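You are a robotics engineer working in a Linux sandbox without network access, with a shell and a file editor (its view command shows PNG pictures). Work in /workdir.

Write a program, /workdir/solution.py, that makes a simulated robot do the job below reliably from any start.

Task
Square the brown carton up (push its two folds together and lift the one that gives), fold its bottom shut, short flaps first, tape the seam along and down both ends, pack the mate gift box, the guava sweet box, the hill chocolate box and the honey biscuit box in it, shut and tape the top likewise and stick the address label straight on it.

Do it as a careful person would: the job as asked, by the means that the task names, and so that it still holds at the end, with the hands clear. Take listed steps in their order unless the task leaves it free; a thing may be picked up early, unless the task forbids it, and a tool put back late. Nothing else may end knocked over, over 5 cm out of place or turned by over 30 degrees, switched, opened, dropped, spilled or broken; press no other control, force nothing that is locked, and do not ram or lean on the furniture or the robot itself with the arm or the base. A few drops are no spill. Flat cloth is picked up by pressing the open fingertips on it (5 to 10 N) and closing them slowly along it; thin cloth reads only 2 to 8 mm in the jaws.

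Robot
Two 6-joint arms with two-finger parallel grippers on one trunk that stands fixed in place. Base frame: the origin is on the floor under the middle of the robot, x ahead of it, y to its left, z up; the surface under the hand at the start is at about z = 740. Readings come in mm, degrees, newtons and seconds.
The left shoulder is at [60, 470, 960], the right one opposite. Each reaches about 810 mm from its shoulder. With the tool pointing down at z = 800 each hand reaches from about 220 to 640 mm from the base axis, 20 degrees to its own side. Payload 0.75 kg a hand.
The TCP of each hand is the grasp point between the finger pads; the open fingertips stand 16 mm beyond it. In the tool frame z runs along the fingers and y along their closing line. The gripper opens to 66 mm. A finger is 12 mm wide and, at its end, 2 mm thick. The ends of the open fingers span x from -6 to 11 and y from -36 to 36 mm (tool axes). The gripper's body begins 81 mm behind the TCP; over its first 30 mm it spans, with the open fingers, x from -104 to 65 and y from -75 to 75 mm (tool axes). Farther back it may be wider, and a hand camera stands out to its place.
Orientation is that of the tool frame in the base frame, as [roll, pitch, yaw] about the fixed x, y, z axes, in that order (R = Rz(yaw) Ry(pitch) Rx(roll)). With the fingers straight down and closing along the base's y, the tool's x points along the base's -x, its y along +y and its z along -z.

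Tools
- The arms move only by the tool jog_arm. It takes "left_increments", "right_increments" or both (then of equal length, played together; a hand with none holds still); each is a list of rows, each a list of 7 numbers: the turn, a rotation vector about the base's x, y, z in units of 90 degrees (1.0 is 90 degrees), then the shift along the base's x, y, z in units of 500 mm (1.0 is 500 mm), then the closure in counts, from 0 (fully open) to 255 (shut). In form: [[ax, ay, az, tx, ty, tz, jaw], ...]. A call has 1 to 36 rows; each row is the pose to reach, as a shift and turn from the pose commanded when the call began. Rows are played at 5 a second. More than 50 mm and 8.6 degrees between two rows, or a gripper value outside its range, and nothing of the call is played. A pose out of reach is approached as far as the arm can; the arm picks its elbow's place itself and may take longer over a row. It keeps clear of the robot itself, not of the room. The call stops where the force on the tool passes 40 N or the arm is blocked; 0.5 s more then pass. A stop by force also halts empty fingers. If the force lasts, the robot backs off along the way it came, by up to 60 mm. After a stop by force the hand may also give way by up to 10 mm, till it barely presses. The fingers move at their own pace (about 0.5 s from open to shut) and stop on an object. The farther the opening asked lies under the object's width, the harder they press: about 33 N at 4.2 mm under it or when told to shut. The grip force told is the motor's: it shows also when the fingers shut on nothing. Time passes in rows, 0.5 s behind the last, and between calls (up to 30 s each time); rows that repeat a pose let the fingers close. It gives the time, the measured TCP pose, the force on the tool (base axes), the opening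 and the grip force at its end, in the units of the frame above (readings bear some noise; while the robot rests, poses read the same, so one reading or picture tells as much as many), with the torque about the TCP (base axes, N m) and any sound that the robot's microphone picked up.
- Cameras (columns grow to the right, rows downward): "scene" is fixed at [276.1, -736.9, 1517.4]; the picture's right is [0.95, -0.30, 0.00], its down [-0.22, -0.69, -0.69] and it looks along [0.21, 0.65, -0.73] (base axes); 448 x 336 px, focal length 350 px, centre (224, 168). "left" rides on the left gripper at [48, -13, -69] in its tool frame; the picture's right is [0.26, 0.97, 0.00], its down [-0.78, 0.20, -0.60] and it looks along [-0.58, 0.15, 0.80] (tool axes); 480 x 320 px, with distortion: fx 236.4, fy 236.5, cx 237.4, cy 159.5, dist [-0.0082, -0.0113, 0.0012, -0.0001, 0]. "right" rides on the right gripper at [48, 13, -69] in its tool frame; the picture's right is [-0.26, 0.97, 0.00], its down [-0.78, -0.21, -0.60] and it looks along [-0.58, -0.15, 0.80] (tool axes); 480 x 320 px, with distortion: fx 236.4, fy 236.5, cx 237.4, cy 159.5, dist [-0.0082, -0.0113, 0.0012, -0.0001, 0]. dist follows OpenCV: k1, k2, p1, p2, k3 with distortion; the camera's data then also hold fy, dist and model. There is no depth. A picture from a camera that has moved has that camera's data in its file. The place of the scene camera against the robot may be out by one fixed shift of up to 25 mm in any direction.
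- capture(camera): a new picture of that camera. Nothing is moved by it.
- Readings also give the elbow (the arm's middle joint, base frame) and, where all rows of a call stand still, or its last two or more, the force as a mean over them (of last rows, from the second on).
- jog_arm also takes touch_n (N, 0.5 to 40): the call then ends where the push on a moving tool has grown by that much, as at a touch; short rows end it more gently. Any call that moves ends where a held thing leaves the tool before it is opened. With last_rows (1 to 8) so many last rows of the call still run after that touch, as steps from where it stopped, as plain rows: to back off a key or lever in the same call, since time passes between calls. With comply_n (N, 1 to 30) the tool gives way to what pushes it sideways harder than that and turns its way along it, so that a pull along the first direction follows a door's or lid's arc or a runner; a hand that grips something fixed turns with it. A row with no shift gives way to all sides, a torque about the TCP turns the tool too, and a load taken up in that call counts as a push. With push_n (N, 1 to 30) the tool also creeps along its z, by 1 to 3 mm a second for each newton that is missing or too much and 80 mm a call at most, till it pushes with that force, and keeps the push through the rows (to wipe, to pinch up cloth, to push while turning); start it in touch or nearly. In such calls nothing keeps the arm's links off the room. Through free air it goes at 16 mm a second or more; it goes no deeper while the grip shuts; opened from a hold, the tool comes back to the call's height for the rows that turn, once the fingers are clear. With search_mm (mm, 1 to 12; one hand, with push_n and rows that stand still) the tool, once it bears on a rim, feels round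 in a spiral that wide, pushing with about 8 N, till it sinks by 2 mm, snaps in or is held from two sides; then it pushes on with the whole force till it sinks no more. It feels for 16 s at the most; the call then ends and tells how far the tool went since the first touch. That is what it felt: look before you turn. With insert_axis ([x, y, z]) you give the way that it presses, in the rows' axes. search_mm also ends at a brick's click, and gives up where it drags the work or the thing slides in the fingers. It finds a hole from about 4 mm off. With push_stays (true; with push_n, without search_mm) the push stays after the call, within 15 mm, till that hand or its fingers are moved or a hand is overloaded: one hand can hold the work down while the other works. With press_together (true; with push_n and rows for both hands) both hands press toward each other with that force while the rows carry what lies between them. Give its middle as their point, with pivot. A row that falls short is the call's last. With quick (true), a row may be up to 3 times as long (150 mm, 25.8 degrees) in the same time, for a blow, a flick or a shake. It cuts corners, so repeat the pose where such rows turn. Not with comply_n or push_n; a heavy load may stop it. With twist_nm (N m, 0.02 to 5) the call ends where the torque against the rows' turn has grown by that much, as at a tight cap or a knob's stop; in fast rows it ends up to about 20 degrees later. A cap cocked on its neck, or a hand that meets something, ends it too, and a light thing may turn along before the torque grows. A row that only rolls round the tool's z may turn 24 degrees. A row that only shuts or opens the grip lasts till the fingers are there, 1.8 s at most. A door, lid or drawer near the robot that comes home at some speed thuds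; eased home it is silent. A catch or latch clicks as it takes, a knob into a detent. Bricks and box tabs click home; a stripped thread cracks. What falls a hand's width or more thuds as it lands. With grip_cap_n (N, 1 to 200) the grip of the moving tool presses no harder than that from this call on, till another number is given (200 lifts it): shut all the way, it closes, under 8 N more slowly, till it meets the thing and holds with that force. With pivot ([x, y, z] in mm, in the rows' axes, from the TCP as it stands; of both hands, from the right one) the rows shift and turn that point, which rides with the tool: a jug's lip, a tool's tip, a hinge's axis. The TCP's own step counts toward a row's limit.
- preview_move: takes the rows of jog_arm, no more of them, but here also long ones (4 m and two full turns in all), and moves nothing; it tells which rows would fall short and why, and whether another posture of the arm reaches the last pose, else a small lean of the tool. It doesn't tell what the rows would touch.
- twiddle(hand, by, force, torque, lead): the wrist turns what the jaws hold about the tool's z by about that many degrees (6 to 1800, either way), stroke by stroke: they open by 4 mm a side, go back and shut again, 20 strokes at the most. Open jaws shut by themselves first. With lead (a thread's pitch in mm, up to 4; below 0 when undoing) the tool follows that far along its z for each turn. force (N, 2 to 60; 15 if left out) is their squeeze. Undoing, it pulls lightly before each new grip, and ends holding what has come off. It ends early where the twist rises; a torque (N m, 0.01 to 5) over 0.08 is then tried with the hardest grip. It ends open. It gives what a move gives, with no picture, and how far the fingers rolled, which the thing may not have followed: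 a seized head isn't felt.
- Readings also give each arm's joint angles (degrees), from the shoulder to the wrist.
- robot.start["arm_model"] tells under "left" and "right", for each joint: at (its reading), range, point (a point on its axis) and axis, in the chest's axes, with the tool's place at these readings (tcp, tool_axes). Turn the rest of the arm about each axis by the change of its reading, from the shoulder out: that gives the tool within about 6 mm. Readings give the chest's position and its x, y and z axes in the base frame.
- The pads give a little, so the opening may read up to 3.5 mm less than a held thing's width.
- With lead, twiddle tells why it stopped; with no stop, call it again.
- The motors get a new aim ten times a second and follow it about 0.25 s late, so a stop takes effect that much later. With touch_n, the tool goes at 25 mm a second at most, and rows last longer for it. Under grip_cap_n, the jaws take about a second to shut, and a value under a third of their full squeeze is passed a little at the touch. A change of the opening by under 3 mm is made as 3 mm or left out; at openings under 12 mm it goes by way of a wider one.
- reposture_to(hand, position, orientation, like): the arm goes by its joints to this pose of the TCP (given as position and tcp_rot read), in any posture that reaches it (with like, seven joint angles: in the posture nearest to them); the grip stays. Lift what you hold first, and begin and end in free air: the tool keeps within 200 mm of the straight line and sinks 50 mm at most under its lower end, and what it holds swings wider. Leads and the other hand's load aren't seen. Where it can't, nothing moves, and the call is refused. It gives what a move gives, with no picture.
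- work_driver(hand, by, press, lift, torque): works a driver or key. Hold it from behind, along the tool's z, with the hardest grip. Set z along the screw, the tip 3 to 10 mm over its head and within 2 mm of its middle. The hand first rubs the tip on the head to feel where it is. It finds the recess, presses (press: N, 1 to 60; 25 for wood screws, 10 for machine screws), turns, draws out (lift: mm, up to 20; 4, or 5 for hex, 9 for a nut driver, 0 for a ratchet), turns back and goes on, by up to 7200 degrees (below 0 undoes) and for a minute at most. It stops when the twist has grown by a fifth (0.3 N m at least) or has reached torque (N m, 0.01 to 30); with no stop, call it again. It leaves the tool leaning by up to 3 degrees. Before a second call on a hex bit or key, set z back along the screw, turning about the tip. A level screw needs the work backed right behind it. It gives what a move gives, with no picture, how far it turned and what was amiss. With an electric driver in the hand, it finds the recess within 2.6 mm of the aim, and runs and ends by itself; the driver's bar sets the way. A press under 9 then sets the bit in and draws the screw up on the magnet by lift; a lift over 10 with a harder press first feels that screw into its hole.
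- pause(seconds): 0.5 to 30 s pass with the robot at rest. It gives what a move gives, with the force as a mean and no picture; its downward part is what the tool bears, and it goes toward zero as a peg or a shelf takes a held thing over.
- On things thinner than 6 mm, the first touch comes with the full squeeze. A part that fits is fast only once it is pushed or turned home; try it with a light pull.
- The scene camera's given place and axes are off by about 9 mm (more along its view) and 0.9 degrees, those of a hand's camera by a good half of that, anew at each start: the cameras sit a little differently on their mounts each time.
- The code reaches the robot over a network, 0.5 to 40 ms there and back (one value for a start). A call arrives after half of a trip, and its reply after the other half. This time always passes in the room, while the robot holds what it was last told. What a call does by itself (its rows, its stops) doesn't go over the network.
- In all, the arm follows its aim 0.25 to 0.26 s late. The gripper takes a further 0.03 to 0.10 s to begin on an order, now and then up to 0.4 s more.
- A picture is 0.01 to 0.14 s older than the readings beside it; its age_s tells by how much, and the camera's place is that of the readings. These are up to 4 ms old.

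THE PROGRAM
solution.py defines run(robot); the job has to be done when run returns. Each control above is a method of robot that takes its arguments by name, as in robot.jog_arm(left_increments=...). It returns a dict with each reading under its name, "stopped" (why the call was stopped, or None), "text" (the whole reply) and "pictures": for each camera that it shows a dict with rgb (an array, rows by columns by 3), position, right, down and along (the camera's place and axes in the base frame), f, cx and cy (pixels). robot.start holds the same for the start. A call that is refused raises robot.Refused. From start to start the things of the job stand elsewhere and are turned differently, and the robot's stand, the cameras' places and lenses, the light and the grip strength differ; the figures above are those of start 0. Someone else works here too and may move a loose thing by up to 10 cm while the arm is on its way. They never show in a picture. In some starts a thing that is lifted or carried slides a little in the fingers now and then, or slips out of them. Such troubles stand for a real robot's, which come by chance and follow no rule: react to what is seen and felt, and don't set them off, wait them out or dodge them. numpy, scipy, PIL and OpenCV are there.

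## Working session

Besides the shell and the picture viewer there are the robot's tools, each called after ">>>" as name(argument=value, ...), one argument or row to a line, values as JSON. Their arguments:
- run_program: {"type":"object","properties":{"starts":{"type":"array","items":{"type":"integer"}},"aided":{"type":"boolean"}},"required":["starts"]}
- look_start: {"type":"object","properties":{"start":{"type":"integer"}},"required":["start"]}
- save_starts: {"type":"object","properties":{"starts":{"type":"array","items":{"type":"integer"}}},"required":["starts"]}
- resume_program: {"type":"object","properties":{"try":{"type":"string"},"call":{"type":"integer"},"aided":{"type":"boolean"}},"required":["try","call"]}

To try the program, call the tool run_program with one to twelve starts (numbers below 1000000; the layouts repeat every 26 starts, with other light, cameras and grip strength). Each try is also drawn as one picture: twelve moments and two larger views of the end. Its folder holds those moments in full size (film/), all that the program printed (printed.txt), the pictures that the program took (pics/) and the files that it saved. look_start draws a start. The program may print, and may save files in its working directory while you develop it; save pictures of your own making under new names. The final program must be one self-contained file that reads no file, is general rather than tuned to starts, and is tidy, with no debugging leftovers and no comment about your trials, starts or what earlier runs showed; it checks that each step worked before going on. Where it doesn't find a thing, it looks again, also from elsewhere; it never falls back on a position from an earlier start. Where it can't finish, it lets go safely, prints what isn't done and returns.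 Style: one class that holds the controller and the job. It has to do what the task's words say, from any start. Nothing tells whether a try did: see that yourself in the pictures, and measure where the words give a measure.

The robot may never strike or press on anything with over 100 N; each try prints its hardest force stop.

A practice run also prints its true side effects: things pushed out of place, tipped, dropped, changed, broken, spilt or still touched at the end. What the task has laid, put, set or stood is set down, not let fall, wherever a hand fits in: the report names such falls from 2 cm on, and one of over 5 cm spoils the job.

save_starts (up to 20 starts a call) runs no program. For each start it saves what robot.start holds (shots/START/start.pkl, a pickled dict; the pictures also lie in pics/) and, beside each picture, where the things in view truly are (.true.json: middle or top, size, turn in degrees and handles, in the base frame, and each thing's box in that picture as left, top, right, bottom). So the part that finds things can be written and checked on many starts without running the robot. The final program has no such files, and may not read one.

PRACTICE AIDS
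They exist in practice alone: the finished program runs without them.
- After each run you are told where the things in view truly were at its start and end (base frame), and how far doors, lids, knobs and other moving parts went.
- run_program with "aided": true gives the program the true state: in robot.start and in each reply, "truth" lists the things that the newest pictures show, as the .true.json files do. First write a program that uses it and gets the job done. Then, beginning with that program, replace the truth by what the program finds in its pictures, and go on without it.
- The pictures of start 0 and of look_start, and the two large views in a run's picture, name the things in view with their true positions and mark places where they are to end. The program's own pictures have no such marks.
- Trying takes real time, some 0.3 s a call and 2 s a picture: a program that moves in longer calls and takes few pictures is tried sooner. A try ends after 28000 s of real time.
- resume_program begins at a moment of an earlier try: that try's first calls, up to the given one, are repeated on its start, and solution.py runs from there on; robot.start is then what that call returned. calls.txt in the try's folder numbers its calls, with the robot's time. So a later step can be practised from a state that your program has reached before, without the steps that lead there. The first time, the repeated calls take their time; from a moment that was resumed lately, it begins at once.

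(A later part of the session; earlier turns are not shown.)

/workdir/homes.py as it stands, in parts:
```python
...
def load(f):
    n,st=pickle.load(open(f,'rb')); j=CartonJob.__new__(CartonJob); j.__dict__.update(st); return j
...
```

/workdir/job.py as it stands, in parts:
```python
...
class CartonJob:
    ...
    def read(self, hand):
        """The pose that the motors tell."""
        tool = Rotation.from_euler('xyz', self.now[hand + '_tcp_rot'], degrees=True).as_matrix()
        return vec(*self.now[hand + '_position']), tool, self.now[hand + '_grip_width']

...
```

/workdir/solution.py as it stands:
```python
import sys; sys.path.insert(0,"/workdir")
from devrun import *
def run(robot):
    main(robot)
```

>>> run_program(
  starts=[32,43,48,44,30,45],
  aided=true,
)

```text
start 32: the program ran to its end; ended at 575 s after 346 calls; force stops 0; side effects: none; picture: runs/127_start32/film.png
truly, at the start (base frame, mm): brown carton middle [370.0, -215.0, 742.0], turned -90.0 degrees; mate gift box middle [280.0, -25.0, 760.0], turned 0.0 degrees; brown carton inside top [325.0, -215.0, 828.0], turned -90.0 degrees; guava sweet box middle [307.0, 71.0, 757.0], turned -127.0 degrees; hill chocolate box middle [415.0, -25.0, 753.0], turned 0.0 degrees; honey biscuit box middle [456.0, 152.0, 760.0], turned 101.0 degrees; address label middle [540.0, 30.0, 815.0], turned -90.0 degrees; label feeder middle [566.0, 30.0, 777.0], turned -90.0 degrees; brown carton left wall middle [370.0, -180.0, 749.0], turned to 2.0 degrees (shut 90.0, open 0.0); brown carton left bottom flap middle [280.0, -180.0, 749.0], turned to 0.0 degrees (shut 90.0, open 0.0); brown carton front bottom flap middle [276.0, -215.0, 742.0], turned to 0.0 degrees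 (shut 90.0, open 0.0); brown carton back wall middle [370.0, -385.0, 752.0], turned to 178.0 degrees (shut 90.0, open 0.0); brown carton left top flap middle [460.0, -180.0, 749.0], turned to 0.0 degrees (shut 90.0, open 0.0); brown carton back bottom flap middle [276.0, -385.0, 752.0], turned to 0.0 degrees (shut 90.0, open 0.0); brown carton front top flap middle [464.0, -215.0, 742.0], turned to 0.0 degrees (shut 90.0, open 0.0); brown carton back top flap middle [464.0, -385.0, 752.0], turned to 0.0 degrees (shut 90.0, open 0.0)
truly, at the end (base frame, mm): brown carton middle [409.0, -15.0, 792.0], turned -21.0 degrees; address label middle [393.0, -53.0, 845.0], turned -110.0 degrees; brown carton back top flap middle [366.0, -139.0, 843.0], turned to 90.2 degrees (shut 90.0, open 0.0); brown carton back wall middle [351.0, -179.0, 792.0], turned to 91.4 degrees (shut 90.0, open 0.0); brown carton right top flap middle [453.0, -126.0, 839.0], turned to 89.9 degrees (shut 90.0, open 0.0); brown carton front top flap middle [394.0, -56.0, 843.0], turned to 90.2 degrees (shut 90.0, open 0.0); brown carton left top flap middle [307.0, -69.0, 839.0], turned to 89.9 degrees (shut 90.0, open 0.0); brown carton right wall middle [494.0, -140.0, 792.0], turned to 88.6 degrees (shut 90.0, open 0.0); brown carton left wall middle [266.0, -54.0, 792.0], turned to 88.6 degrees (shut 90.0, open 0.0)
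truly, parts that move: brown carton left wall turns from 90 (shut) to 0 (open) degrees: 2 at the start, 2 to 135 on the way, 88.6 at the end; brown carton left bottom flap turns from 90 (shut) to 0 (open) degrees: 0 at the start, 0 to 104 on the way, 89.7 at the end; brown carton front bottom flap turns from 90 (shut) to 0 (open) degrees: 0 at the start, -4.5 to 90.3 on the way, 90 at the end; brown carton back wall turns from 90 (shut) to 0 (open) degrees: 178 at the start, 45 to 178 on the way, 91.4 at the end; brown carton left top flap turns from 90 (shut) to 0 (open) degrees: 0 at the start, 0 to 100.1 on the way, 89.9 at the end; brown carton back bottom flap turns from 90 (shut) to 0 (open) degrees: 0 at the start, -4.1 to 90.3 on the way, 90 at the end; brown carton front top flap turns from 90 (shut) to 0 (open) degrees: 0 at the start, -1.8 to 90.2 on the way, 90.2 at the end; brown carton back top flap turns from 90 (shut) to 0 (open) degrees: 0 at the start, -2 to 90.3 on the way, 90.2 at the end
== step 0 find the things: call 0, sim 0, wall 0
== step 1 make room: call 15, sim 11, wall 40
== step 2 square the carton up: call 44, sim 55, wall 159
== step 3 stand it up: call 68, sim 91, wall 350
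== step 4 fold the short bottom flaps: call 79, sim 111, wall 431
== step 5 fold the long bottom flaps: call 92, sim 128, wall 501
== step 6 tape the bottom: call 102, sim 154, wall 602
== step 7 turn it over: call 168, sim 286, wall 1141
== step 8 pack the boxes: call 200, sim 326, wall 1315
== step 9 fold the short top flaps: call 250, sim 400, wall 1518
== step 10 fold the long top flaps: call 263, sim 416, wall 1586
== step 11 tape the top: call 274, sim 443, wall 1701
== step 12 stick the label on: call 318, sim 534, wall 2072
== end: call 346, sim 574, wall 2226 {'jog_arm': 2125, 'capture': 61, 'reposture_to': 13}

start 43: the program ran to its end; ended at 525 s after 320 calls; force stops 0; side effects: none; picture: runs/127_start43/film.png
truly, at the start (base frame, mm): brown carton middle [370.0, -215.0, 742.0], turned -90.0 degrees; mate gift box middle [280.0, -25.0, 760.0], turned 0.0 degrees; brown carton inside top [325.0, -215.0, 828.0], turned -90.0 degrees; guava sweet box middle [278.0, 112.0, 757.0], turned -129.0 degrees; hill chocolate box middle [422.0, 80.0, 753.0], turned 162.0 degrees; honey biscuit box middle [446.0, 164.0, 760.0], turned 9.0 degrees; address label middle [540.0, 30.0, 815.0], turned -90.0 degrees; brown carton back wall middle [370.0, -385.0, 752.0], turned to 178.0 degrees (shut 90.0, open 0.0); brown carton back top flap middle [464.0, -385.0, 752.0], turned to 0.0 degrees (shut 90.0, open 0.0); brown carton back bottom flap middle [276.0, -385.0, 752.0], turned to 0.0 degrees (shut 90.0, open 0.0); brown carton left wall middle [370.0, -180.0, 749.0], turned to 2.0 degrees (shut 90.0, open 0.0); label feeder middle [566.0, 30.0, 777.0], turned -90.0 degrees; brown carton front top flap middle [464.0, -215.0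, 742.0], turned to 0.0 degrees (shut 90.0, open 0.0); brown carton left top flap middle [460.0, -180.0, 749.0], turned to 0.0 degrees (shut 90.0, open 0.0); brown carton front bottom flap middle [276.0, -215.0, 742.0], turned to 0.0 degrees (shut 90.0, open 0.0); brown carton left bottom flap middle [280.0, -180.0, 749.0], turned to 0.0 degrees (shut 90.0, open 0.0)
truly, at the end (base frame, mm): brown carton middle [432.0, -22.0, 792.0], turned -22.0 degrees; address label middle [416.0, -61.0, 845.0], turned -111.0 degrees; brown carton back top flap middle [382.0, -143.0, 843.0], turned to 90.2 degrees (shut 90.0, open 0.0); brown carton back wall middle [366.0, -183.0, 792.0], turned to 90.3 degrees (shut 90.0, open 0.0); brown carton right top flap middle [471.0, -133.0, 839.0], turned to 89.9 degrees (shut 90.0, open 0.0); brown carton front top flap middle [415.0, -62.0, 843.0], turned to 90.2 degrees (shut 90.0, open 0.0); brown carton left top flap middle [326.0, -72.0, 839.0], turned to 89.9 degrees (shut 90.0, open 0.0); brown carton left wall middle [286.0, -56.0, 792.0], turned to 89.7 degrees (shut 90.0, open 0.0); brown carton right wall middle [511.0, -149.0, 792.0], turned to 89.7 degrees (shut 90.0, open 0.0)
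truly, parts that move: brown carton back wall turns from 90 (shut) to 0 (open) degrees: 178 at the start, 45 to 178 on the way, 90.3 at the end; brown carton back top flap turns from 90 (shut) to 0 (open) degrees: 0 at the start, -2.9 to 90.3 on the way, 90.2 at the end; brown carton back bottom flap turns from 90 (shut) to 0 (open) degrees: 0 at the start, -3.2 to 90.3 on the way, 90 at the end; brown carton left wall turns from 90 (shut) to 0 (open) degrees: 2 at the start, 2 to 135 on the way, 89.7 at the end; brown carton front top flap turns from 90 (shut) to 0 (open) degrees: 0 at the start, -0.4 to 90.2 on the way, 90.2 at the end; brown carton left top flap turns from 90 (shut) to 0 (open) degrees: 0 at the start, -1.5 to 100.3 on the way, 89.9 at the end; brown carton front bottom flap turns from 90 (shut) to 0 (open) degrees: 0 at the start, -3.3 to 90.2 on the way, 90 at the end; brown carton left bottom flap turns from 90 (shut) to 0 (open) degrees: 0 at the start, -1 to 101.7 on the way, 89.7 at the end
== step 0 find the things: call 0, sim 0, wall 0
== step 1 make room: call 15, sim 10, wall 43
== step 2 square the carton up: call 43, sim 53, wall 145
== step 3 stand it up: call 68, sim 89, wall 329
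== step 4 fold the short bottom flaps: call 79, sim 110, wall 411
== step 5 fold the long bottom flaps: call 92, sim 125, wall 478
== step 6 tape the bottom: call 102, sim 150, wall 585
== step 7 turn it over: call 146, sim 243, wall 984
== step 8 pack the boxes: call 178, sim 283, wall 1178
== step 9 fold the short top flaps: call 230, sim 357, wall 1388
== step 10 fold the long top flaps: call 243, sim 373, wall 1454
== step 11 tape the top: call 253, sim 399, wall 1570
== step 12 stick the label on: call 296, sim 488, wall 1895
== end: call 320, sim 525, wall 2065 {'jog_arm': 1959, 'capture': 55, 'reposture_to': 18}

start 48: the program ran to its end; ended at 569 s after 347 calls; force stops 0; side effects: none; picture: runs/127_start48/film.png
truly, at the start (base frame, mm): brown carton middle [324.0, -202.0, 742.0], turned -82.0 degrees; mate gift box middle [280.0, 26.0, 760.0], turned -13.0 degrees; brown carton inside top [280.0, -208.0, 828.0], turned -82.0 degrees; guava sweet box middle [253.0, 120.0, 757.0], turned -9.0 degrees; hill chocolate box middle [419.0, 57.0, 753.0], turned -17.0 degrees; honey biscuit box middle [412.0, 209.0, 760.0], turned -40.0 degrees; address label middle [551.0, 63.0, 815.0], turned -118.0 degrees; brown carton left wall middle [319.0, -167.0, 749.0], turned to 2.0 degrees (shut 90.0, open 0.0); brown carton left top flap middle [408.0, -155.0, 749.0], turned to 0.0 degrees (shut 90.0, open 0.0); brown carton front top flap middle [417.0, -189.0, 742.0], turned to 0.0 degrees (shut 90.0, open 0.0); brown carton left bottom flap middle [230.0, -180.0, 749.0], turned to 0.0 degrees (shut 90.0, open 0.0); brown carton front bottom flap middle [231.0, -215.0, 742.0], turned to 0.0 degrees (shut 90.0, open 0.0); brown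 carton back wall middle [348.0, -370.0, 752.0], turned to 178.0 degrees (shut 90.0, open 0.0); brown carton back top flap middle [441.0, -357.0, 752.0], turned to 0.0 degrees (shut 90.0, open 0.0); brown carton back bottom flap middle [255.0, -384.0, 752.0], turned to 0.0 degrees (shut 90.0, open 0.0); label feeder middle [574.0, 51.0, 777.0], turned -118.0 degrees
truly, at the end (base frame, mm): brown carton middle [410.0, -4.0, 792.0], turned -19.0 degrees; address label middle [398.0, -43.0, 845.0], turned -110.0 degrees; brown carton back top flap middle [373.0, -130.0, 843.0], turned to 90.2 degrees (shut 90.0, open 0.0); brown carton back wall middle [359.0, -170.0, 792.0], turned to 91.9 degrees (shut 90.0, open 0.0); brown carton front top flap middle [396.0, -45.0, 843.0], turned to 90.2 degrees (shut 90.0, open 0.0); brown carton right top flap middle [458.0, -114.0, 839.0], turned to 90.0 degrees (shut 90.0, open 0.0); brown carton left top flap middle [310.0, -61.0, 839.0], turned to 90.0 degrees (shut 90.0, open 0.0); brown carton left wall middle [269.0, -48.0, 792.0], turned to 88.1 degrees (shut 90.0, open 0.0); red tape gun middle [451.0, -547.0, 769.0], turned 20.0 degrees; brown carton right wall middle [499.0, -127.0, 792.0], turned to 88.1 degrees (shut 90.0, open 0.0)
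truly, parts that move: brown carton left wall turns from 90 (shut) to 0 (open) degrees: 2 at the start, 2 to 135 on the way, 88.1 at the end; brown carton left top flap turns from 90 (shut) to 0 (open) degrees: 0 at the start, -0.4 to 101.2 on the way, 90 at the end; brown carton front top flap turns from 90 (shut) to 0 (open) degrees: 0 at the start, -0.8 to 90.3 on the way, 90.2 at the end; brown carton left bottom flap turns from 90 (shut) to 0 (open) degrees: 0 at the start, -0.5 to 104 on the way, 89.7 at the end; brown carton front bottom flap turns from 90 (shut) to 0 (open) degrees: 0 at the start, -3.2 to 90.3 on the way, 90 at the end; brown carton back wall turns from 90 (shut) to 0 (open) degrees: 178 at the start, 45 to 178 on the way, 91.9 at the end; brown carton back top flap turns from 90 (shut) to 0 (open) degrees: 0 at the start, -9.6 to 90.3 on the way, 90.2 at the end; brown carton back bottom flap turns from 90 (shut) to 0 (open) degrees: 0 at the start, -3.1 to 90.3 on the way, 90 at the end
== step 0 find the things: call 0, sim 0, wall 0
== step 1 make room: call 15, sim 11, wall 41
== step 2 square the carton up: call 47, sim 58, wall 158
== step 3 stand it up: call 78, sim 105, wall 369
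== step 4 fold the short bottom flaps: call 89, sim 126, wall 451
== step 5 fold the long bottom flaps: call 102, sim 143, wall 518
== step 6 tape the bottom: call 112, sim 168, wall 618
== step 7 turn it over: call 156, sim 263, wall 1031
== step 8 pack the boxes: call 188, sim 304, wall 1224
== step 9 fold the short top flaps: call 250, sim 392, wall 1453
== step 10 fold the long top flaps: call 263, sim 409, wall 1526
== step 11 tape the top: call 274, sim 436, wall 1641
== step 12 stick the label on: call 319, sim 527, wall 1996
== end: call 347, sim 568, wall 2157 {'jog_arm': 2043, 'capture': 63, 'reposture_to': 17}

start 44: the program ran to its end; ended at 560 s after 338 calls; force stops 0; side effects: none; picture: runs/127_start44/film.png
truly, at the start (base frame, mm): brown carton middle [370.0, -165.0, 742.0], turned -90.0 degrees; mate gift box middle [280.0, 25.0, 760.0], turned 0.0 degrees; brown carton inside top [325.0, -165.0, 828.0], turned -90.0 degrees; guava sweet box middle [318.0, 157.0, 757.0], turned 76.0 degrees; hill chocolate box middle [415.0, 25.0, 753.0], turned 0.0 degrees; honey biscuit box middle [438.0, 138.0, 760.0], turned -57.0 degrees; address label middle [540.0, 80.0, 815.0], turned -90.0 degrees; brown carton left wall middle [370.0, -130.0, 749.0], turned to 2.0 degrees (shut 90.0, open 0.0); brown carton left top flap middle [460.0, -130.0, 749.0], turned to 0.0 degrees (shut 90.0, open 0.0); brown carton front top flap middle [464.0, -165.0, 742.0], turned to 0.0 degrees (shut 90.0, open 0.0); brown carton left bottom flap middle [280.0, -130.0, 749.0], turned to 0.0 degrees (shut 90.0, open 0.0); brown carton front bottom flap middle [276.0, -165.0, 742.0], turned to 0.0 degrees (shut 90.0, open 0.0); brown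 carton back wall middle [370.0, -335.0, 752.0], turned to 178.0 degrees (shut 90.0, open 0.0); brown carton back top flap middle [464.0, -335.0, 752.0], turned to 0.0 degrees (shut 90.0, open 0.0); brown carton back bottom flap middle [276.0, -335.0, 752.0], turned to 0.0 degrees (shut 90.0, open 0.0); label feeder middle [566.0, 80.0, 777.0], turned -90.0 degrees
truly, at the end (base frame, mm): brown carton middle [451.0, -18.0, 792.0], turned -29.0 degrees; address label middle [434.0, -53.0, 845.0], turned -119.0 degrees; brown carton back top flap middle [391.0, -134.0, 843.0], turned to 90.2 degrees (shut 90.0, open 0.0); brown carton back wall middle [371.0, -171.0, 792.0], turned to 91.3 degrees (shut 90.0, open 0.0); brown carton left top flap middle [342.0, -56.0, 839.0], turned to 90.0 degrees (shut 90.0, open 0.0); brown carton right top flap middle [479.0, -133.0, 839.0], turned to 90.0 degrees (shut 90.0, open 0.0); brown carton front top flap middle [430.0, -55.0, 843.0], turned to 90.3 degrees (shut 90.0, open 0.0); brown carton left wall middle [304.0, -36.0, 792.0], turned to 88.7 degrees (shut 90.0, open 0.0); brown carton right wall middle [518.0, -153.0, 792.0], turned to 88.7 degrees (shut 90.0, open 0.0); label feeder middle [566.0, 80.0, 777.0], turned -90.0 degrees; red tape gun middle [400.0, -615.0, 769.0], turned 4.0 degrees
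truly, parts that move: brown carton left wall turns from 90 (shut) to 0 (open) degrees: 2 at the start, 2 to 135 on the way, 88.7 at the end; brown carton left top flap turns from 90 (shut) to 0 (open) degrees: 0 at the start, 0 to 101.1 on the way, 90 at the end; brown carton front top flap turns from 90 (shut) to 0 (open) degrees: 0 at the start, -1 to 90.3 on the way, 90.3 at the end; brown carton left bottom flap turns from 90 (shut) to 0 (open) degrees: 0 at the start, -2.4 to 110.4 on the way, 89.7 at the end; brown carton front bottom flap turns from 90 (shut) to 0 (open) degrees: 0 at the start, -4 to 90.3 on the way, 90 at the end; brown carton back wall turns from 90 (shut) to 0 (open) degrees: 178 at the start, 45 to 178 on the way, 91.3 at the end; brown carton back top flap turns from 90 (shut) to 0 (open) degrees: 0 at the start, -1.4 to 90.3 on the way, 90.2 at the end; brown carton back bottom flap turns from 90 (shut) to 0 (open) degrees: 0 at the start, -4 to 90.1 on the way, 90 at the end
== step 0 find the things: call 0, sim 0, wall 0
== step 1 make room: call 15, sim 11, wall 45
== step 2 square the carton up: call 51, sim 62, wall 178
== step 3 stand it up: call 82, sim 108, wall 387
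== step 4 fold the short bottom flaps: call 93, sim 129, wall 468
== step 5 fold the long bottom flaps: call 106, sim 145, wall 537
== step 6 tape the bottom: call 117, sim 172, wall 642
== step 7 turn it over: call 166, sim 272, wall 1091
== step 8 pack the boxes: call 198, sim 312, wall 1272
== step 9 fold the short top flaps: call 246, sim 386, wall 1461
== step 10 fold the long top flaps: call 259, sim 403, wall 1538
== step 11 tape the top: call 270, sim 430, wall 1645
== step 12 stick the label on: call 314, sim 522, wall 2029
== end: call 338, sim 560, wall 2184 {'jog_arm': 2069, 'capture': 65, 'reposture_to': 15}

start 30: the program ran to its end; ended at 615 s after 376 calls; force stops 0; side effects: none; picture: runs/127_start30/film.png
truly, at the start (base frame, mm): brown carton middle [335.0, -196.0, 742.0], turned -101.0 degrees; mate gift box middle [294.0, 30.0, 760.0], turned 0.0 degrees; brown carton inside top [292.0, -187.0, 828.0], turned -101.0 degrees; guava sweet box middle [277.0, 142.0, 757.0], turned -92.0 degrees; hill chocolate box middle [454.0, 35.0, 753.0], turned 64.0 degrees; honey biscuit box middle [406.0, 173.0, 760.0], turned -2.0 degrees; address label middle [565.0, 43.0, 815.0], turned -102.0 degrees; brown carton back top flap middle [394.0, -381.0, 752.0], turned to 0.0 degrees (shut 90.0, open 0.0); brown carton front top flap middle [428.0, -214.0, 742.0], turned to 0.0 degrees (shut 90.0, open 0.0); brown carton back wall middle [302.0, -362.0, 752.0], turned to 178.0 degrees (shut 90.0, open 0.0); leaflet middle [649.0, -264.0, 873.0], turned -92.0 degrees; brown carton left top flap middle [431.0, -179.0, 749.0], turned to 0.0 degrees (shut 90.0, open 0.0); brown carton left wall middle [342.0, -161.0, 749.0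], turned to 2.0 degrees (shut 90.0, open 0.0); brown carton back bottom flap middle [210.0, -344.0, 752.0], turned to 0.0 degrees (shut 90.0, open 0.0); brown carton front bottom flap middle [243.0, -177.0, 742.0], turned to 0.0 degrees (shut 90.0, open 0.0); brown carton left bottom flap middle [254.0, -143.0, 749.0], turned to 0.0 degrees (shut 90.0, open 0.0)
truly, at the end (base frame, mm): brown carton middle [409.0, -3.0, 792.0], turned -20.0 degrees; address label middle [397.0, -37.0, 845.0], turned -112.0 degrees; brown carton back top flap middle [371.0, -128.0, 843.0], turned to 90.2 degrees (shut 90.0, open 0.0); brown carton back wall middle [356.0, -168.0, 792.0], turned to 92.2 degrees (shut 90.0, open 0.0); brown carton front top flap middle [394.0, -44.0, 843.0], turned to 90.2 degrees (shut 90.0, open 0.0); brown carton right top flap middle [456.0, -114.0, 839.0], turned to 90.0 degrees (shut 90.0, open 0.0); brown carton left top flap middle [309.0, -58.0, 839.0], turned to 90.0 degrees (shut 90.0, open 0.0); brown carton left wall middle [268.0, -45.0, 792.0], turned to 87.8 degrees (shut 90.0, open 0.0); brown carton right wall middle [497.0, -127.0, 792.0], turned to 87.8 degrees (shut 90.0, open 0.0); leaflet middle [662.0, -263.0, 873.0], turned -94.0 degrees
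truly, parts that move: brown carton back top flap turns from 90 (shut) to 0 (open) degrees: 0 at the start, 0 to 90.3 on the way, 90.2 at the end; brown carton front top flap turns from 90 (shut) to 0 (open) degrees: 0 at the start, -0.6 to 90.3 on the way, 90.2 at the end; brown carton back wall turns from 90 (shut) to 0 (open) degrees: 178 at the start, 45 to 178 on the way, 92.2 at the end; brown carton left top flap turns from 90 (shut) to 0 (open) degrees: 0 at the start, -0.5 to 101.9 on the way, 90 at the end; brown carton left wall turns from 90 (shut) to 0 (open) degrees: 2 at the start, 2 to 135 on the way, 87.8 at the end; brown carton back bottom flap turns from 90 (shut) to 0 (open) degrees: 0 at the start, -3.6 to 90.3 on the way, 90 at the end; brown carton front bottom flap turns from 90 (shut) to 0 (open) degrees: 0 at the start, -4 to 90.3 on the way, 90 at the end; brown carton left bottom flap turns from 90 (shut) to 0 (open) degrees: 0 at the start, 0 to 102.8 on the way, 89.7 at the end
== step 0 find the things: call 0, sim 0, wall 0
== step 1 make room: call 15, sim 11, wall 42
== step 2 square the carton up: call 56, sim 68, wall 193
== step 3 stand it up: call 100, sim 132, wall 454
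== step 4 fold the short bottom flaps: call 111, sim 154, wall 529
== step 5 fold the long bottom flaps: call 124, sim 170, wall 598
== step 6 tape the bottom: call 134, sim 197, wall 709
== step 7 turn it over: call 199, sim 320, wall 1230
== step 8 pack the boxes: call 231, sim 362, wall 1389
== step 9 fold the short top flaps: call 282, sim 438, wall 1614
== step 10 fold the long top flaps: call 295, sim 455, wall 1684
== step 11 tape the top: call 306, sim 482, wall 1796
== step 12 stick the label on: call 350, sim 575, wall 2183
== end: call 376, sim 615, wall 2332 {'jog_arm': 2206, 'capture': 72, 'reposture_to': 13}

start 45: the program ran to its end; ended at 605 s after 383 calls; force stops 0; side effects: none; picture: runs/127_start45/film.png
truly, at the start (base frame, mm): brown carton middle [408.0, -221.0, 742.0], turned -66.0 degrees; mate gift box middle [266.0, 100.0, 760.0], turned 93.0 degrees; brown carton inside top [368.0, -239.0, 828.0], turned -66.0 degrees; guava sweet box middle [317.0, -18.0, 757.0], turned 32.0 degrees; hill chocolate box middle [373.0, 202.0, 753.0], turned 66.0 degrees; honey biscuit box middle [446.0, -2.0, 760.0], turned -9.0 degrees; address label middle [594.0, -27.0, 815.0], turned -120.0 degrees; brown carton front bottom flap middle [323.0, -260.0, 742.0], turned to 0.0 degrees (shut 90.0, open 0.0); brown carton left bottom flap middle [312.0, -226.0, 749.0], turned to 0.0 degrees (shut 90.0, open 0.0); brown carton back bottom flap middle [393.0, -414.0, 752.0], turned to 0.0 degrees (shut 90.0, open 0.0); brown carton left wall middle [394.0, -189.0, 749.0], turned to 2.0 degrees (shut 90.0, open 0.0); brown carton back wall middle [478.0, -376.0, 752.0], turned to 178.0 degrees (shut 90.0, open 0.0);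 brown carton front top flap middle [494.0, -182.0, 742.0], turned to 0.0 degrees (shut 90.0, open 0.0); brown carton left top flap middle [476.0, -152.0, 749.0], turned to 0.0 degrees (shut 90.0, open 0.0); brown carton back top flap middle [564.0, -337.0, 752.0], turned to 0.0 degrees (shut 90.0, open 0.0); red tape gun middle [467.0, -588.0, 769.0], turned 25.0 degrees
truly, at the end (base frame, mm): brown carton middle [392.0, 3.0, 792.0], turned -21.0 degrees; address label middle [378.0, -31.0, 845.0], turned -111.0 degrees; brown carton back top flap middle [350.0, -120.0, 843.0], turned to 90.2 degrees (shut 90.0, open 0.0); brown carton back wall middle [334.0, -161.0, 792.0], turned to 91.8 degrees (shut 90.0, open 0.0); brown carton front top flap middle [377.0, -37.0, 843.0], turned to 90.3 degrees (shut 90.0, open 0.0); brown carton right top flap middle [436.0, -108.0, 839.0], turned to 90.0 degrees (shut 90.0, open 0.0); brown carton left top flap middle [290.0, -50.0, 839.0], turned to 90.0 degrees (shut 90.0, open 0.0); brown carton right wall middle [477.0, -123.0, 792.0], turned to 88.2 degrees (shut 90.0, open 0.0); brown carton left wall middle [249.0, -35.0, 792.0], turned to 88.2 degrees (shut 90.0, open 0.0)
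truly, parts that move: brown carton front bottom flap turns from 90 (shut) to 0 (open) degrees: 0 at the start, -4.5 to 90.3 on the way, 90 at the end; brown carton left bottom flap turns from 90 (shut) to 0 (open) degrees: 0 at the start, 0 to 105 on the way, 89.7 at the end; brown carton back bottom flap turns from 90 (shut) to 0 (open) degrees: 0 at the start, -4.1 to 90.3 on the way, 90 at the end; brown carton left wall turns from 90 (shut) to 0 (open) degrees: 2 at the start, 2 to 135 on the way, 88.2 at the end; brown carton back wall turns from 90 (shut) to 0 (open) degrees: 178 at the start, 45 to 178 on the way, 91.8 at the end; brown carton front top flap turns from 90 (shut) to 0 (open) degrees: 0 at the start, -2.2 to 90.3 on the way, 90.3 at the end; brown carton left top flap turns from 90 (shut) to 0 (open) degrees: 0 at the start, 0 to 101.8 on the way, 90 at the end; brown carton back top flap turns from 90 (shut) to 0 (open) degrees: 0 at the start, -1.8 to 90.3 on the way, 90.2 at the end
== step 0 find the things: call 0, sim 0, wall 0
== step 1 make room: call 15, sim 10, wall 35
== step 2 square the carton up: call 72, sim 86, wall 267
== step 3 stand it up: call 116, sim 147, wall 496
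== step 4 fold the short bottom flaps: call 128, sim 169, wall 569
== step 5 fold the long bottom flaps: call 141, sim 185, wall 636
== step 6 tape the bottom: call 151, sim 210, wall 749
== step 7 turn it over: call 202, sim 316, wall 1205
== step 8 pack the boxes: call 234, sim 356, wall 1355
== step 9 fold the short top flaps: call 287, sim 432, wall 1567
== step 10 fold the long top flaps: call 300, sim 447, wall 1626
== step 11 tape the top: call 311, sim 474, wall 1734
== step 12 stick the label on: call 357, sim 566, wall 2112
== end: call 383, sim 605, wall 2253 {'jog_arm': 2139, 'capture': 70, 'reposture_to': 13}
```

```bash
cd /workdir && cp job_119.py solution.py; for s in 32 43 48 44 30 45; do echo "== $s"; grep "seek_label" runs/127_start$s/log.txt | sed 's/.*seek_label:[0-9]* //' | cut -c1-100; grep "taped " runs/127_start$s/log.txt | tr '\n' ' '; echo; grep "tape_seen.*agree" runs/127_start$s/log.txt | sed 's/.*agree//' | tr '\n' ' '; echo; grep -c "held thing" runs/127_start$s/log.txt; done
python - <<'E'
import pickle,glob
last=None
for f in sorted(glob.glob('/workdir/runs/127_start30/v*.pkl')):
    t=pickle.load(open(f,'rb'))['truth'].get('leaflet')
    if t and t['centre']!=last: print(f[-8:],t['centre'],t.get('yaw')); last=t['centre']
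E
```

```text
== 32
[540.  32.   0.] -> [538.6  31.2   0.1] sd [0.6 0.5 0.7] agree 0.62
[540.  32.   0.] -> [537.6  31.1  -0. ] sd [0.9 0.9 1.3] agree 1.00
   taped 1.00 139    taped 1.00 139    taped 1.00 167    taped 1.00 306    taped 1.00 306    taped 1.00 317 
 0.62  0.75  0.91  0.98 
1
== 43
[540.  32.   0.] -> [538.   31.2   0.4] sd [0.6 0.5 0.7] agree 0.62
[540.  32.   0.] -> [537.1  30.8   0.2] sd [1.  0.9 1.3] agree 1.00
   taped 1.00 134    taped 1.00 134    taped 1.00 145    taped 1.00 284    taped 1.00 284    taped 1.00 295 
 0.91  0.88  0.95  0.96 
0
== 48
[552.  64. -30.] -> [551.9  64.5 -27.6] sd [0.6 0.6 0.8] agree 0.62
[552.  64. -30.] -> [550.9  63.7 -27.9] sd [0.9 0.8 1.1] agree 0.98
   taped 1.00 144    taped 1.00 144    taped 1.00 155    taped 1.00 307    taped 1.00 307    taped 1.00 318 
 0.90  0.93  0.90  0.85 
0
== 44
[536.  84.   0.] -> [536.4  83.6   0.7] sd [0.7 0.5 0.8] agree 0.74
[536.  84.   0.] -> [535.9  83.1   0.1] sd [1.  0.9 1.3] agree 1.00
   taped 1.00 154    taped 1.00 154    taped 1.00 165    taped 1.00 302    taped 1.00 302    taped 1.00 313 
 0.85  0.93  0.92  0.88 
0
== 30
[568.  40. -12.] -> [566.9  38.3 -12.7] sd [0.6 0.6 0.8] agree 0.59
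[568.  36. -12.] -> [566.6  36.8 -12.6] sd [1.1 1.  1.4] agree 0.95
   taped 1.00 187    taped 1.00 187    taped 1.00 198    taped 1.00 338    taped 1.00 338    taped 1.00 349 
 0.71  0.90  0.75  0.91 
0
== 45
[596. -32. -30.] -> [594.5 -29.8 -29.8] sd [0.7 0.6 0.8] agree 0.61
[596. -32. -30.] -> [593.3 -29.1 -29.7] sd [1.2 1.2 1.7] agree 0.94
   taped 1.00 190    taped 1.00 190    taped 1.00 201    taped 1.00 345    taped 1.00 345    taped 1.00 356 
 0.58  0.41  0.94  0.80 
0
v005.pkl [649.0, -264.0, 873.0] -92.0
v346.pkl [662.0, -263.0, 873.0] -94.0
```

```bash
cd /workdir && python - <<'E'
import pickle,glob,cv2,numpy as np,re
L=open('runs/127_start30/log.txt').read()
ns=[int(n) for n in re.findall(r'#(\d+) look right \S*overview',L)]
print(ns)
ims=[]
for n in ns:
    d=pickle.load(open('runs/127_start30/v%03d.pkl'%n,'rb')); i=cv2.resize(d['shot']['rgb'][...,::-1],None,fx=.8,fy=.8); cv2.putText(i,str(n),(3,14),0,.5,(0,255,255)); ims.append(i)
ims=ims[-10:]
while len(ims)%5: ims.append(ims[0]*0)
cv2.imwrite('view/x.png',np.vstack([np.hstack(ims[k:k+5]) for k in range(0,len(ims),5)]))
E
grep -h -o '"name": "leaflet".\{0,300\}' shots/*/pics/*scene*.true.json 2>/dev/null | head -3; python - <<'E'
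import json,glob
seen={}
for f in sorted(glob.glob('/workdir/shots/*/pics/*.true.json')):
    s=int(f.split('/')[3])%26
    d=json.load(open(f)); d=d if isinstance(d,list) else d.get('things',d)
    for t in d:
        if isinstance(t,dict) and t.get('name')=='leaflet': seen[s]=t
for s in sorted(seen): print(s,{k:v for k,v in seen[s].items() if k in('centre','size','yaw','tilt')})
E
```

```text
[59, 67, 80, 100, 111, 134, 196, 231, 282, 306, 347, 376]
"name": "leaflet", "centre": [749.0, -350.0, 873.0], "size": [420.0, 193.0, 265.0], "yaw": -90.0, "tilt": 0, "foot_top_z": [740.0, 1005.0], "box": [89, 0, 227, 148]}, {"name": "brown carton front bottom flap", "centre": [276.0, -215.0, 742.0], "handles": [[241.0, -176.0, 742.0]], "moves": "turns", "axis": [0.0, 1.0,
"name": "leaflet", "centre": [724.0, -285.0, 873.0], "size": [420.0, 193.0, 265.0], "yaw": -90.0, "tilt": 0, "foot_top_z": [740.0, 1005.0], "box": [283, 26, 448, 232]}, {"name": "red tape gun", "centre": [439.0, -550.0, 769.0], "size": [307.0, 125.0, 58.0], "yaw": 19.0, "tilt": 0, "foot_top_z": [740.0, 798.0], "hand
"name": "leaflet", "centre": [721.0, -262.0, 873.0], "size": [420.0, 193.0, 265.0], "yaw": -92.0, "tilt": 0, "foot_top_z": [740.0, 1005.0], "box": [269, 0, 448, 177]}, {"name": "brown carton back bottom flap", "centre": [246.0, -354.0, 752.0], "handles": [[212.0, -393.0, 752.0]], "moves": "turns", "axis": [0.01, -1.
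7 {'centre': [736.0, -223.0, 873.0], 'size': [420.0, 193.0, 265.0], 'yaw': -108.0, 'tilt': 0}
17 {'centre': [749.0, -350.0, 873.0], 'size': [420.0, 193.0, 265.0], 'yaw': -90.0, 'tilt': 0}
22 {'centre': [724.0, -285.0, 873.0], 'size': [420.0, 193.0, 265.0], 'yaw': -90.0, 'tilt': 0}
25 {'centre': [721.0, -262.0, 873.0], 'size': [420.0, 193.0, 265.0], 'yaw': -92.0, 'tilt': 0}
```

View /workdir/view/x.png

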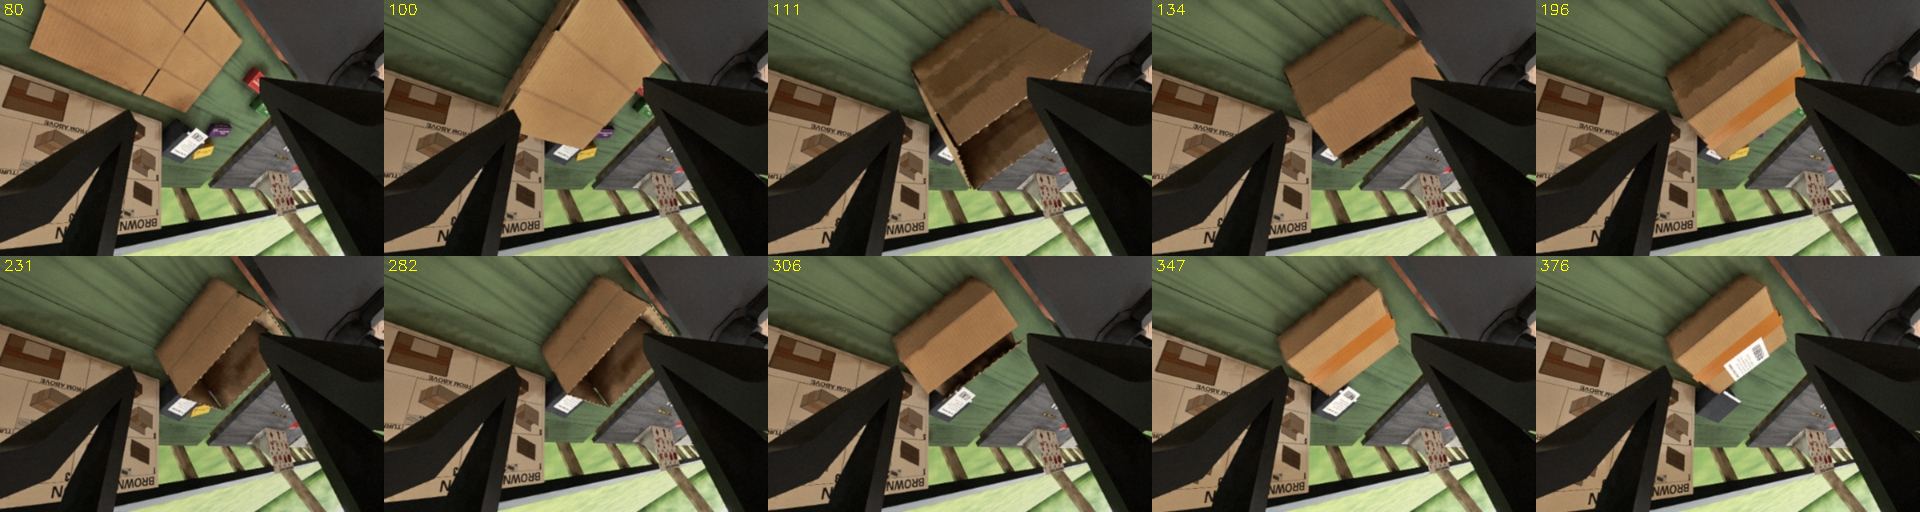

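View /workdir/runs/127_start30/film.png

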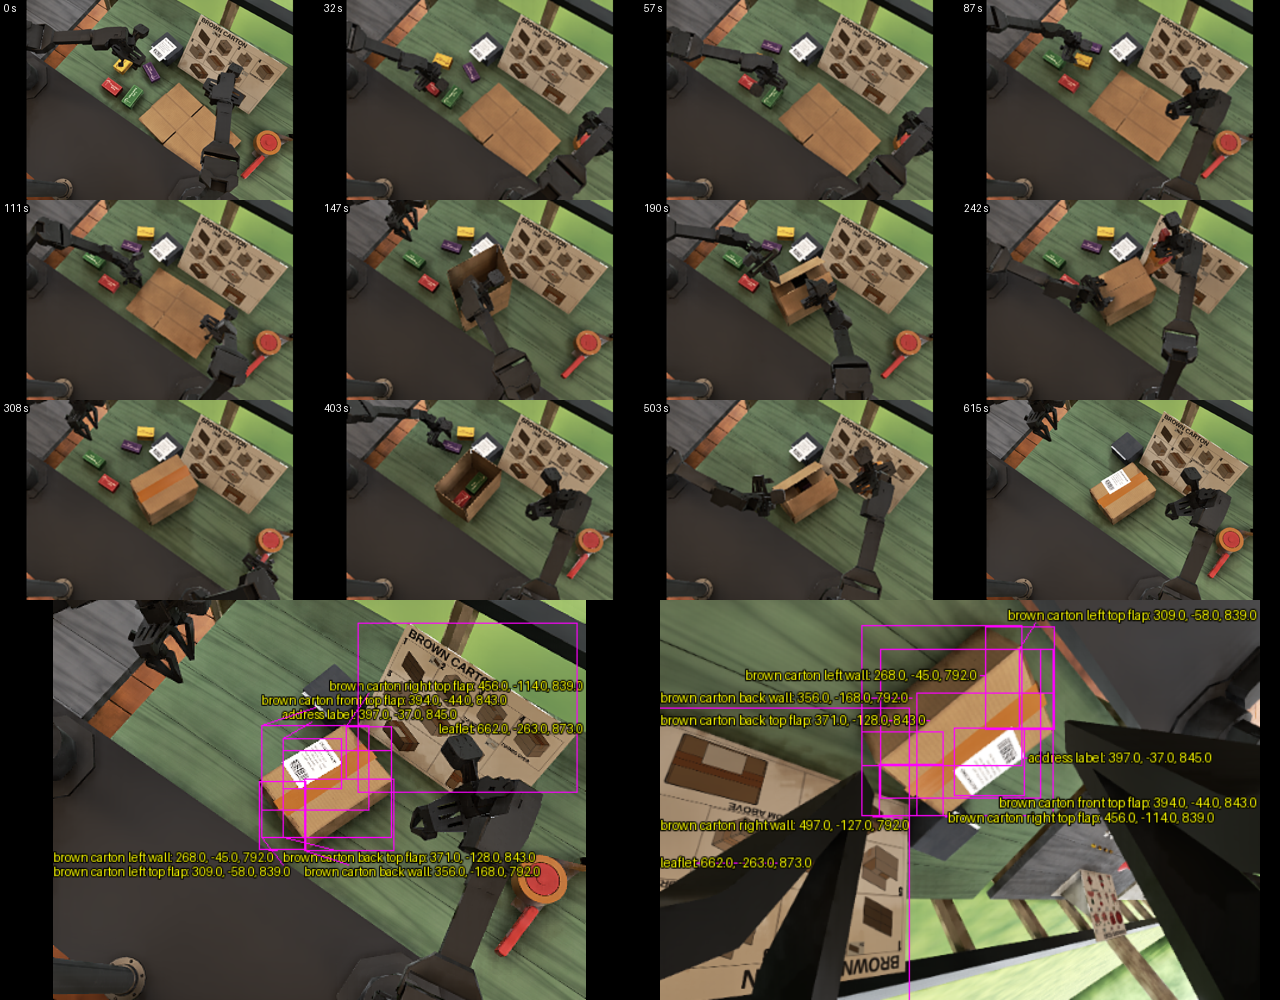

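```bash
cd /workdir && for f in runs/{08[8-9],09*,1[01]*,127}_start*/log.txt; do [ -f $f ] && grep -H "held thing" $f; done 2>/dev/null | sed -E 's/^runs\/([0-9]+_start[0-9]+)\/log.txt:#([0-9]+) t[0-9]+ ([^ ]+) rows ([0-9]+).*(row [0-9]+).*/\1 #\2 \3 rows \4 \5/' | cut -c1-130 | sed -E 's/:[0-9]+//g' | awk '{print $3, $1, $2, $5, $7}' | sort | head -70; ls -d runs/{08[8-9],09*,1[01]*,127}_start*/log.txt 2>/dev/null | wc -l
```

```text
<lambda>>tape>put_gun 094_start1 #310 8 1
<lambda>>tape>put_gun 104_start35 #316 8 5
<lambda>>tape>put_gun 127_start32 #142 2 2
_flat>make_room><genexpr>>park>travel 102_start30 #71 8 5
_flat>make_room><genexpr>>park>travel 104_start35 #59 5 5
ambda>>tape>put_gun>bring_gun>travel 090_start17 #196 26 10
ambda>>tape>put_gun>bring_gun>travel 098_start6 #159 26 16
ambda>>tape>put_gun>bring_gun>travel 101_start36 #198 40 26
ambda>>tape>put_gun>bring_gun>travel 106_start53 #185 42 35
ambda>>tape>put_gun>bring_gun>travel 106_start53 #360 41 32
ce_flat>make_room><genexpr>>park>travel 090_start1 #255 3 3
ce_flat>make_room><genexpr>>park>travel 090_start1 #314 9 4
ce_flat>make_room><genexpr>>park>travel 090_start2 #173 9 5
ce_flat>make_room><genexpr>>park>travel 090_start2 #287 3 3
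ce_flat>make_room><genexpr>>park>travel 090_start2 #297 3 3
ce_flat>make_room><genexpr>>park>travel 090_start7 #164 9 4
make_room><genexpr>>park 098_start7 #42 4 4
make_room><genexpr>>park 101_start46 #31 4 4
make_room><genexpr>>park>travel 094_start2 #21 3 3
make_room><genexpr>>park>travel 094_start6 #31 12 4
make_room><genexpr>>park>travel 102_start48 #44 10 5
make_room><genexpr>>park>travel 106_start45 #31 4 4
make_room><genexpr>>park>travel 106_start45 #51 9 5
make_room><genexpr>>park>travel 106_start62 #21 9 4
pack><genexpr>>pack_box>travel 098_start8 #274 13 4
pack><genexpr>>pack_box>travel 102_start38 #211 12 5
pack><genexpr>>pack_box>travel 102_start39 #205 12 4
pack><genexpr>>pack_box>travel 106_start45 #241 16 5
pack><genexpr>>pack_box>travel 106_start61 #273 14 3
take_gun>move_gun 118_start53 #340 23 8
travel 113_start53 #185 43 19
127
```

```bash
cd /workdir && awk 'length>148 {print FILENAME": "FNR": "$0}' src/*.py; grep -n "steps" job.py | cut -c1-170
```

```text
src/e_open.py: 177:         self.swing_wall(foot, *((a, 4, press - up, 18) for a, up in ((101, 0), (110, 3), (119, 6), (127, 8), (135, 9), (135, 9))), on_top=True, step=15)
src/e_open.py: 179:         self.swing_wall(foot, *((a, 0, press - up, 18) for a, up in ((122, 13), (108, 15), (94, 17), (80, 21), (68, 39), (68, 99))), on_top=True, step=20)
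129:def steps(a, b, step, swing):
401:                count = 1 + int(max(steps(part[-1][h], row[h], 49 * pace, 8.4 * pace) for h in row))
437:            count = max(1, int(np.ceil(max(steps(last[h], aims[h], step, swing) for h in ways))))
477:        """Lowers the hands in small steps till they no longer follow."""
533:                    if following is None or steps(last, following, step, swing) > 1:
673:        steps = np.arange(-reach - 4, reach + 4.1, .5)
674:        lines = start[:, None] + steps[:, None] * normal[:, None]
676:        fall, where = (2 * total[:, 8:-8] - total[:, :-16] - total[:, 16:]) / 8, steps[8:-8] + .25
679:        slope = np.linalg.norm(shades[:, 2:] - shades[:, :-2], axis=2) ** 3 * (np.abs(steps[1:-1] - where[best, None]) < 1.8)
680:        found = start + normal * (slope @ steps[1:-1] / (slope.sum(1) + 1e-9))[:, None]
1941:    def steps(self):
1963:        steps = self.steps()
1964:        for k, (_, step) in enumerate(steps):
1968:                print(f'Stopped: {trouble}. Not done: ' + ', '.join(name for name, _ in steps[k:]) + '.')
```

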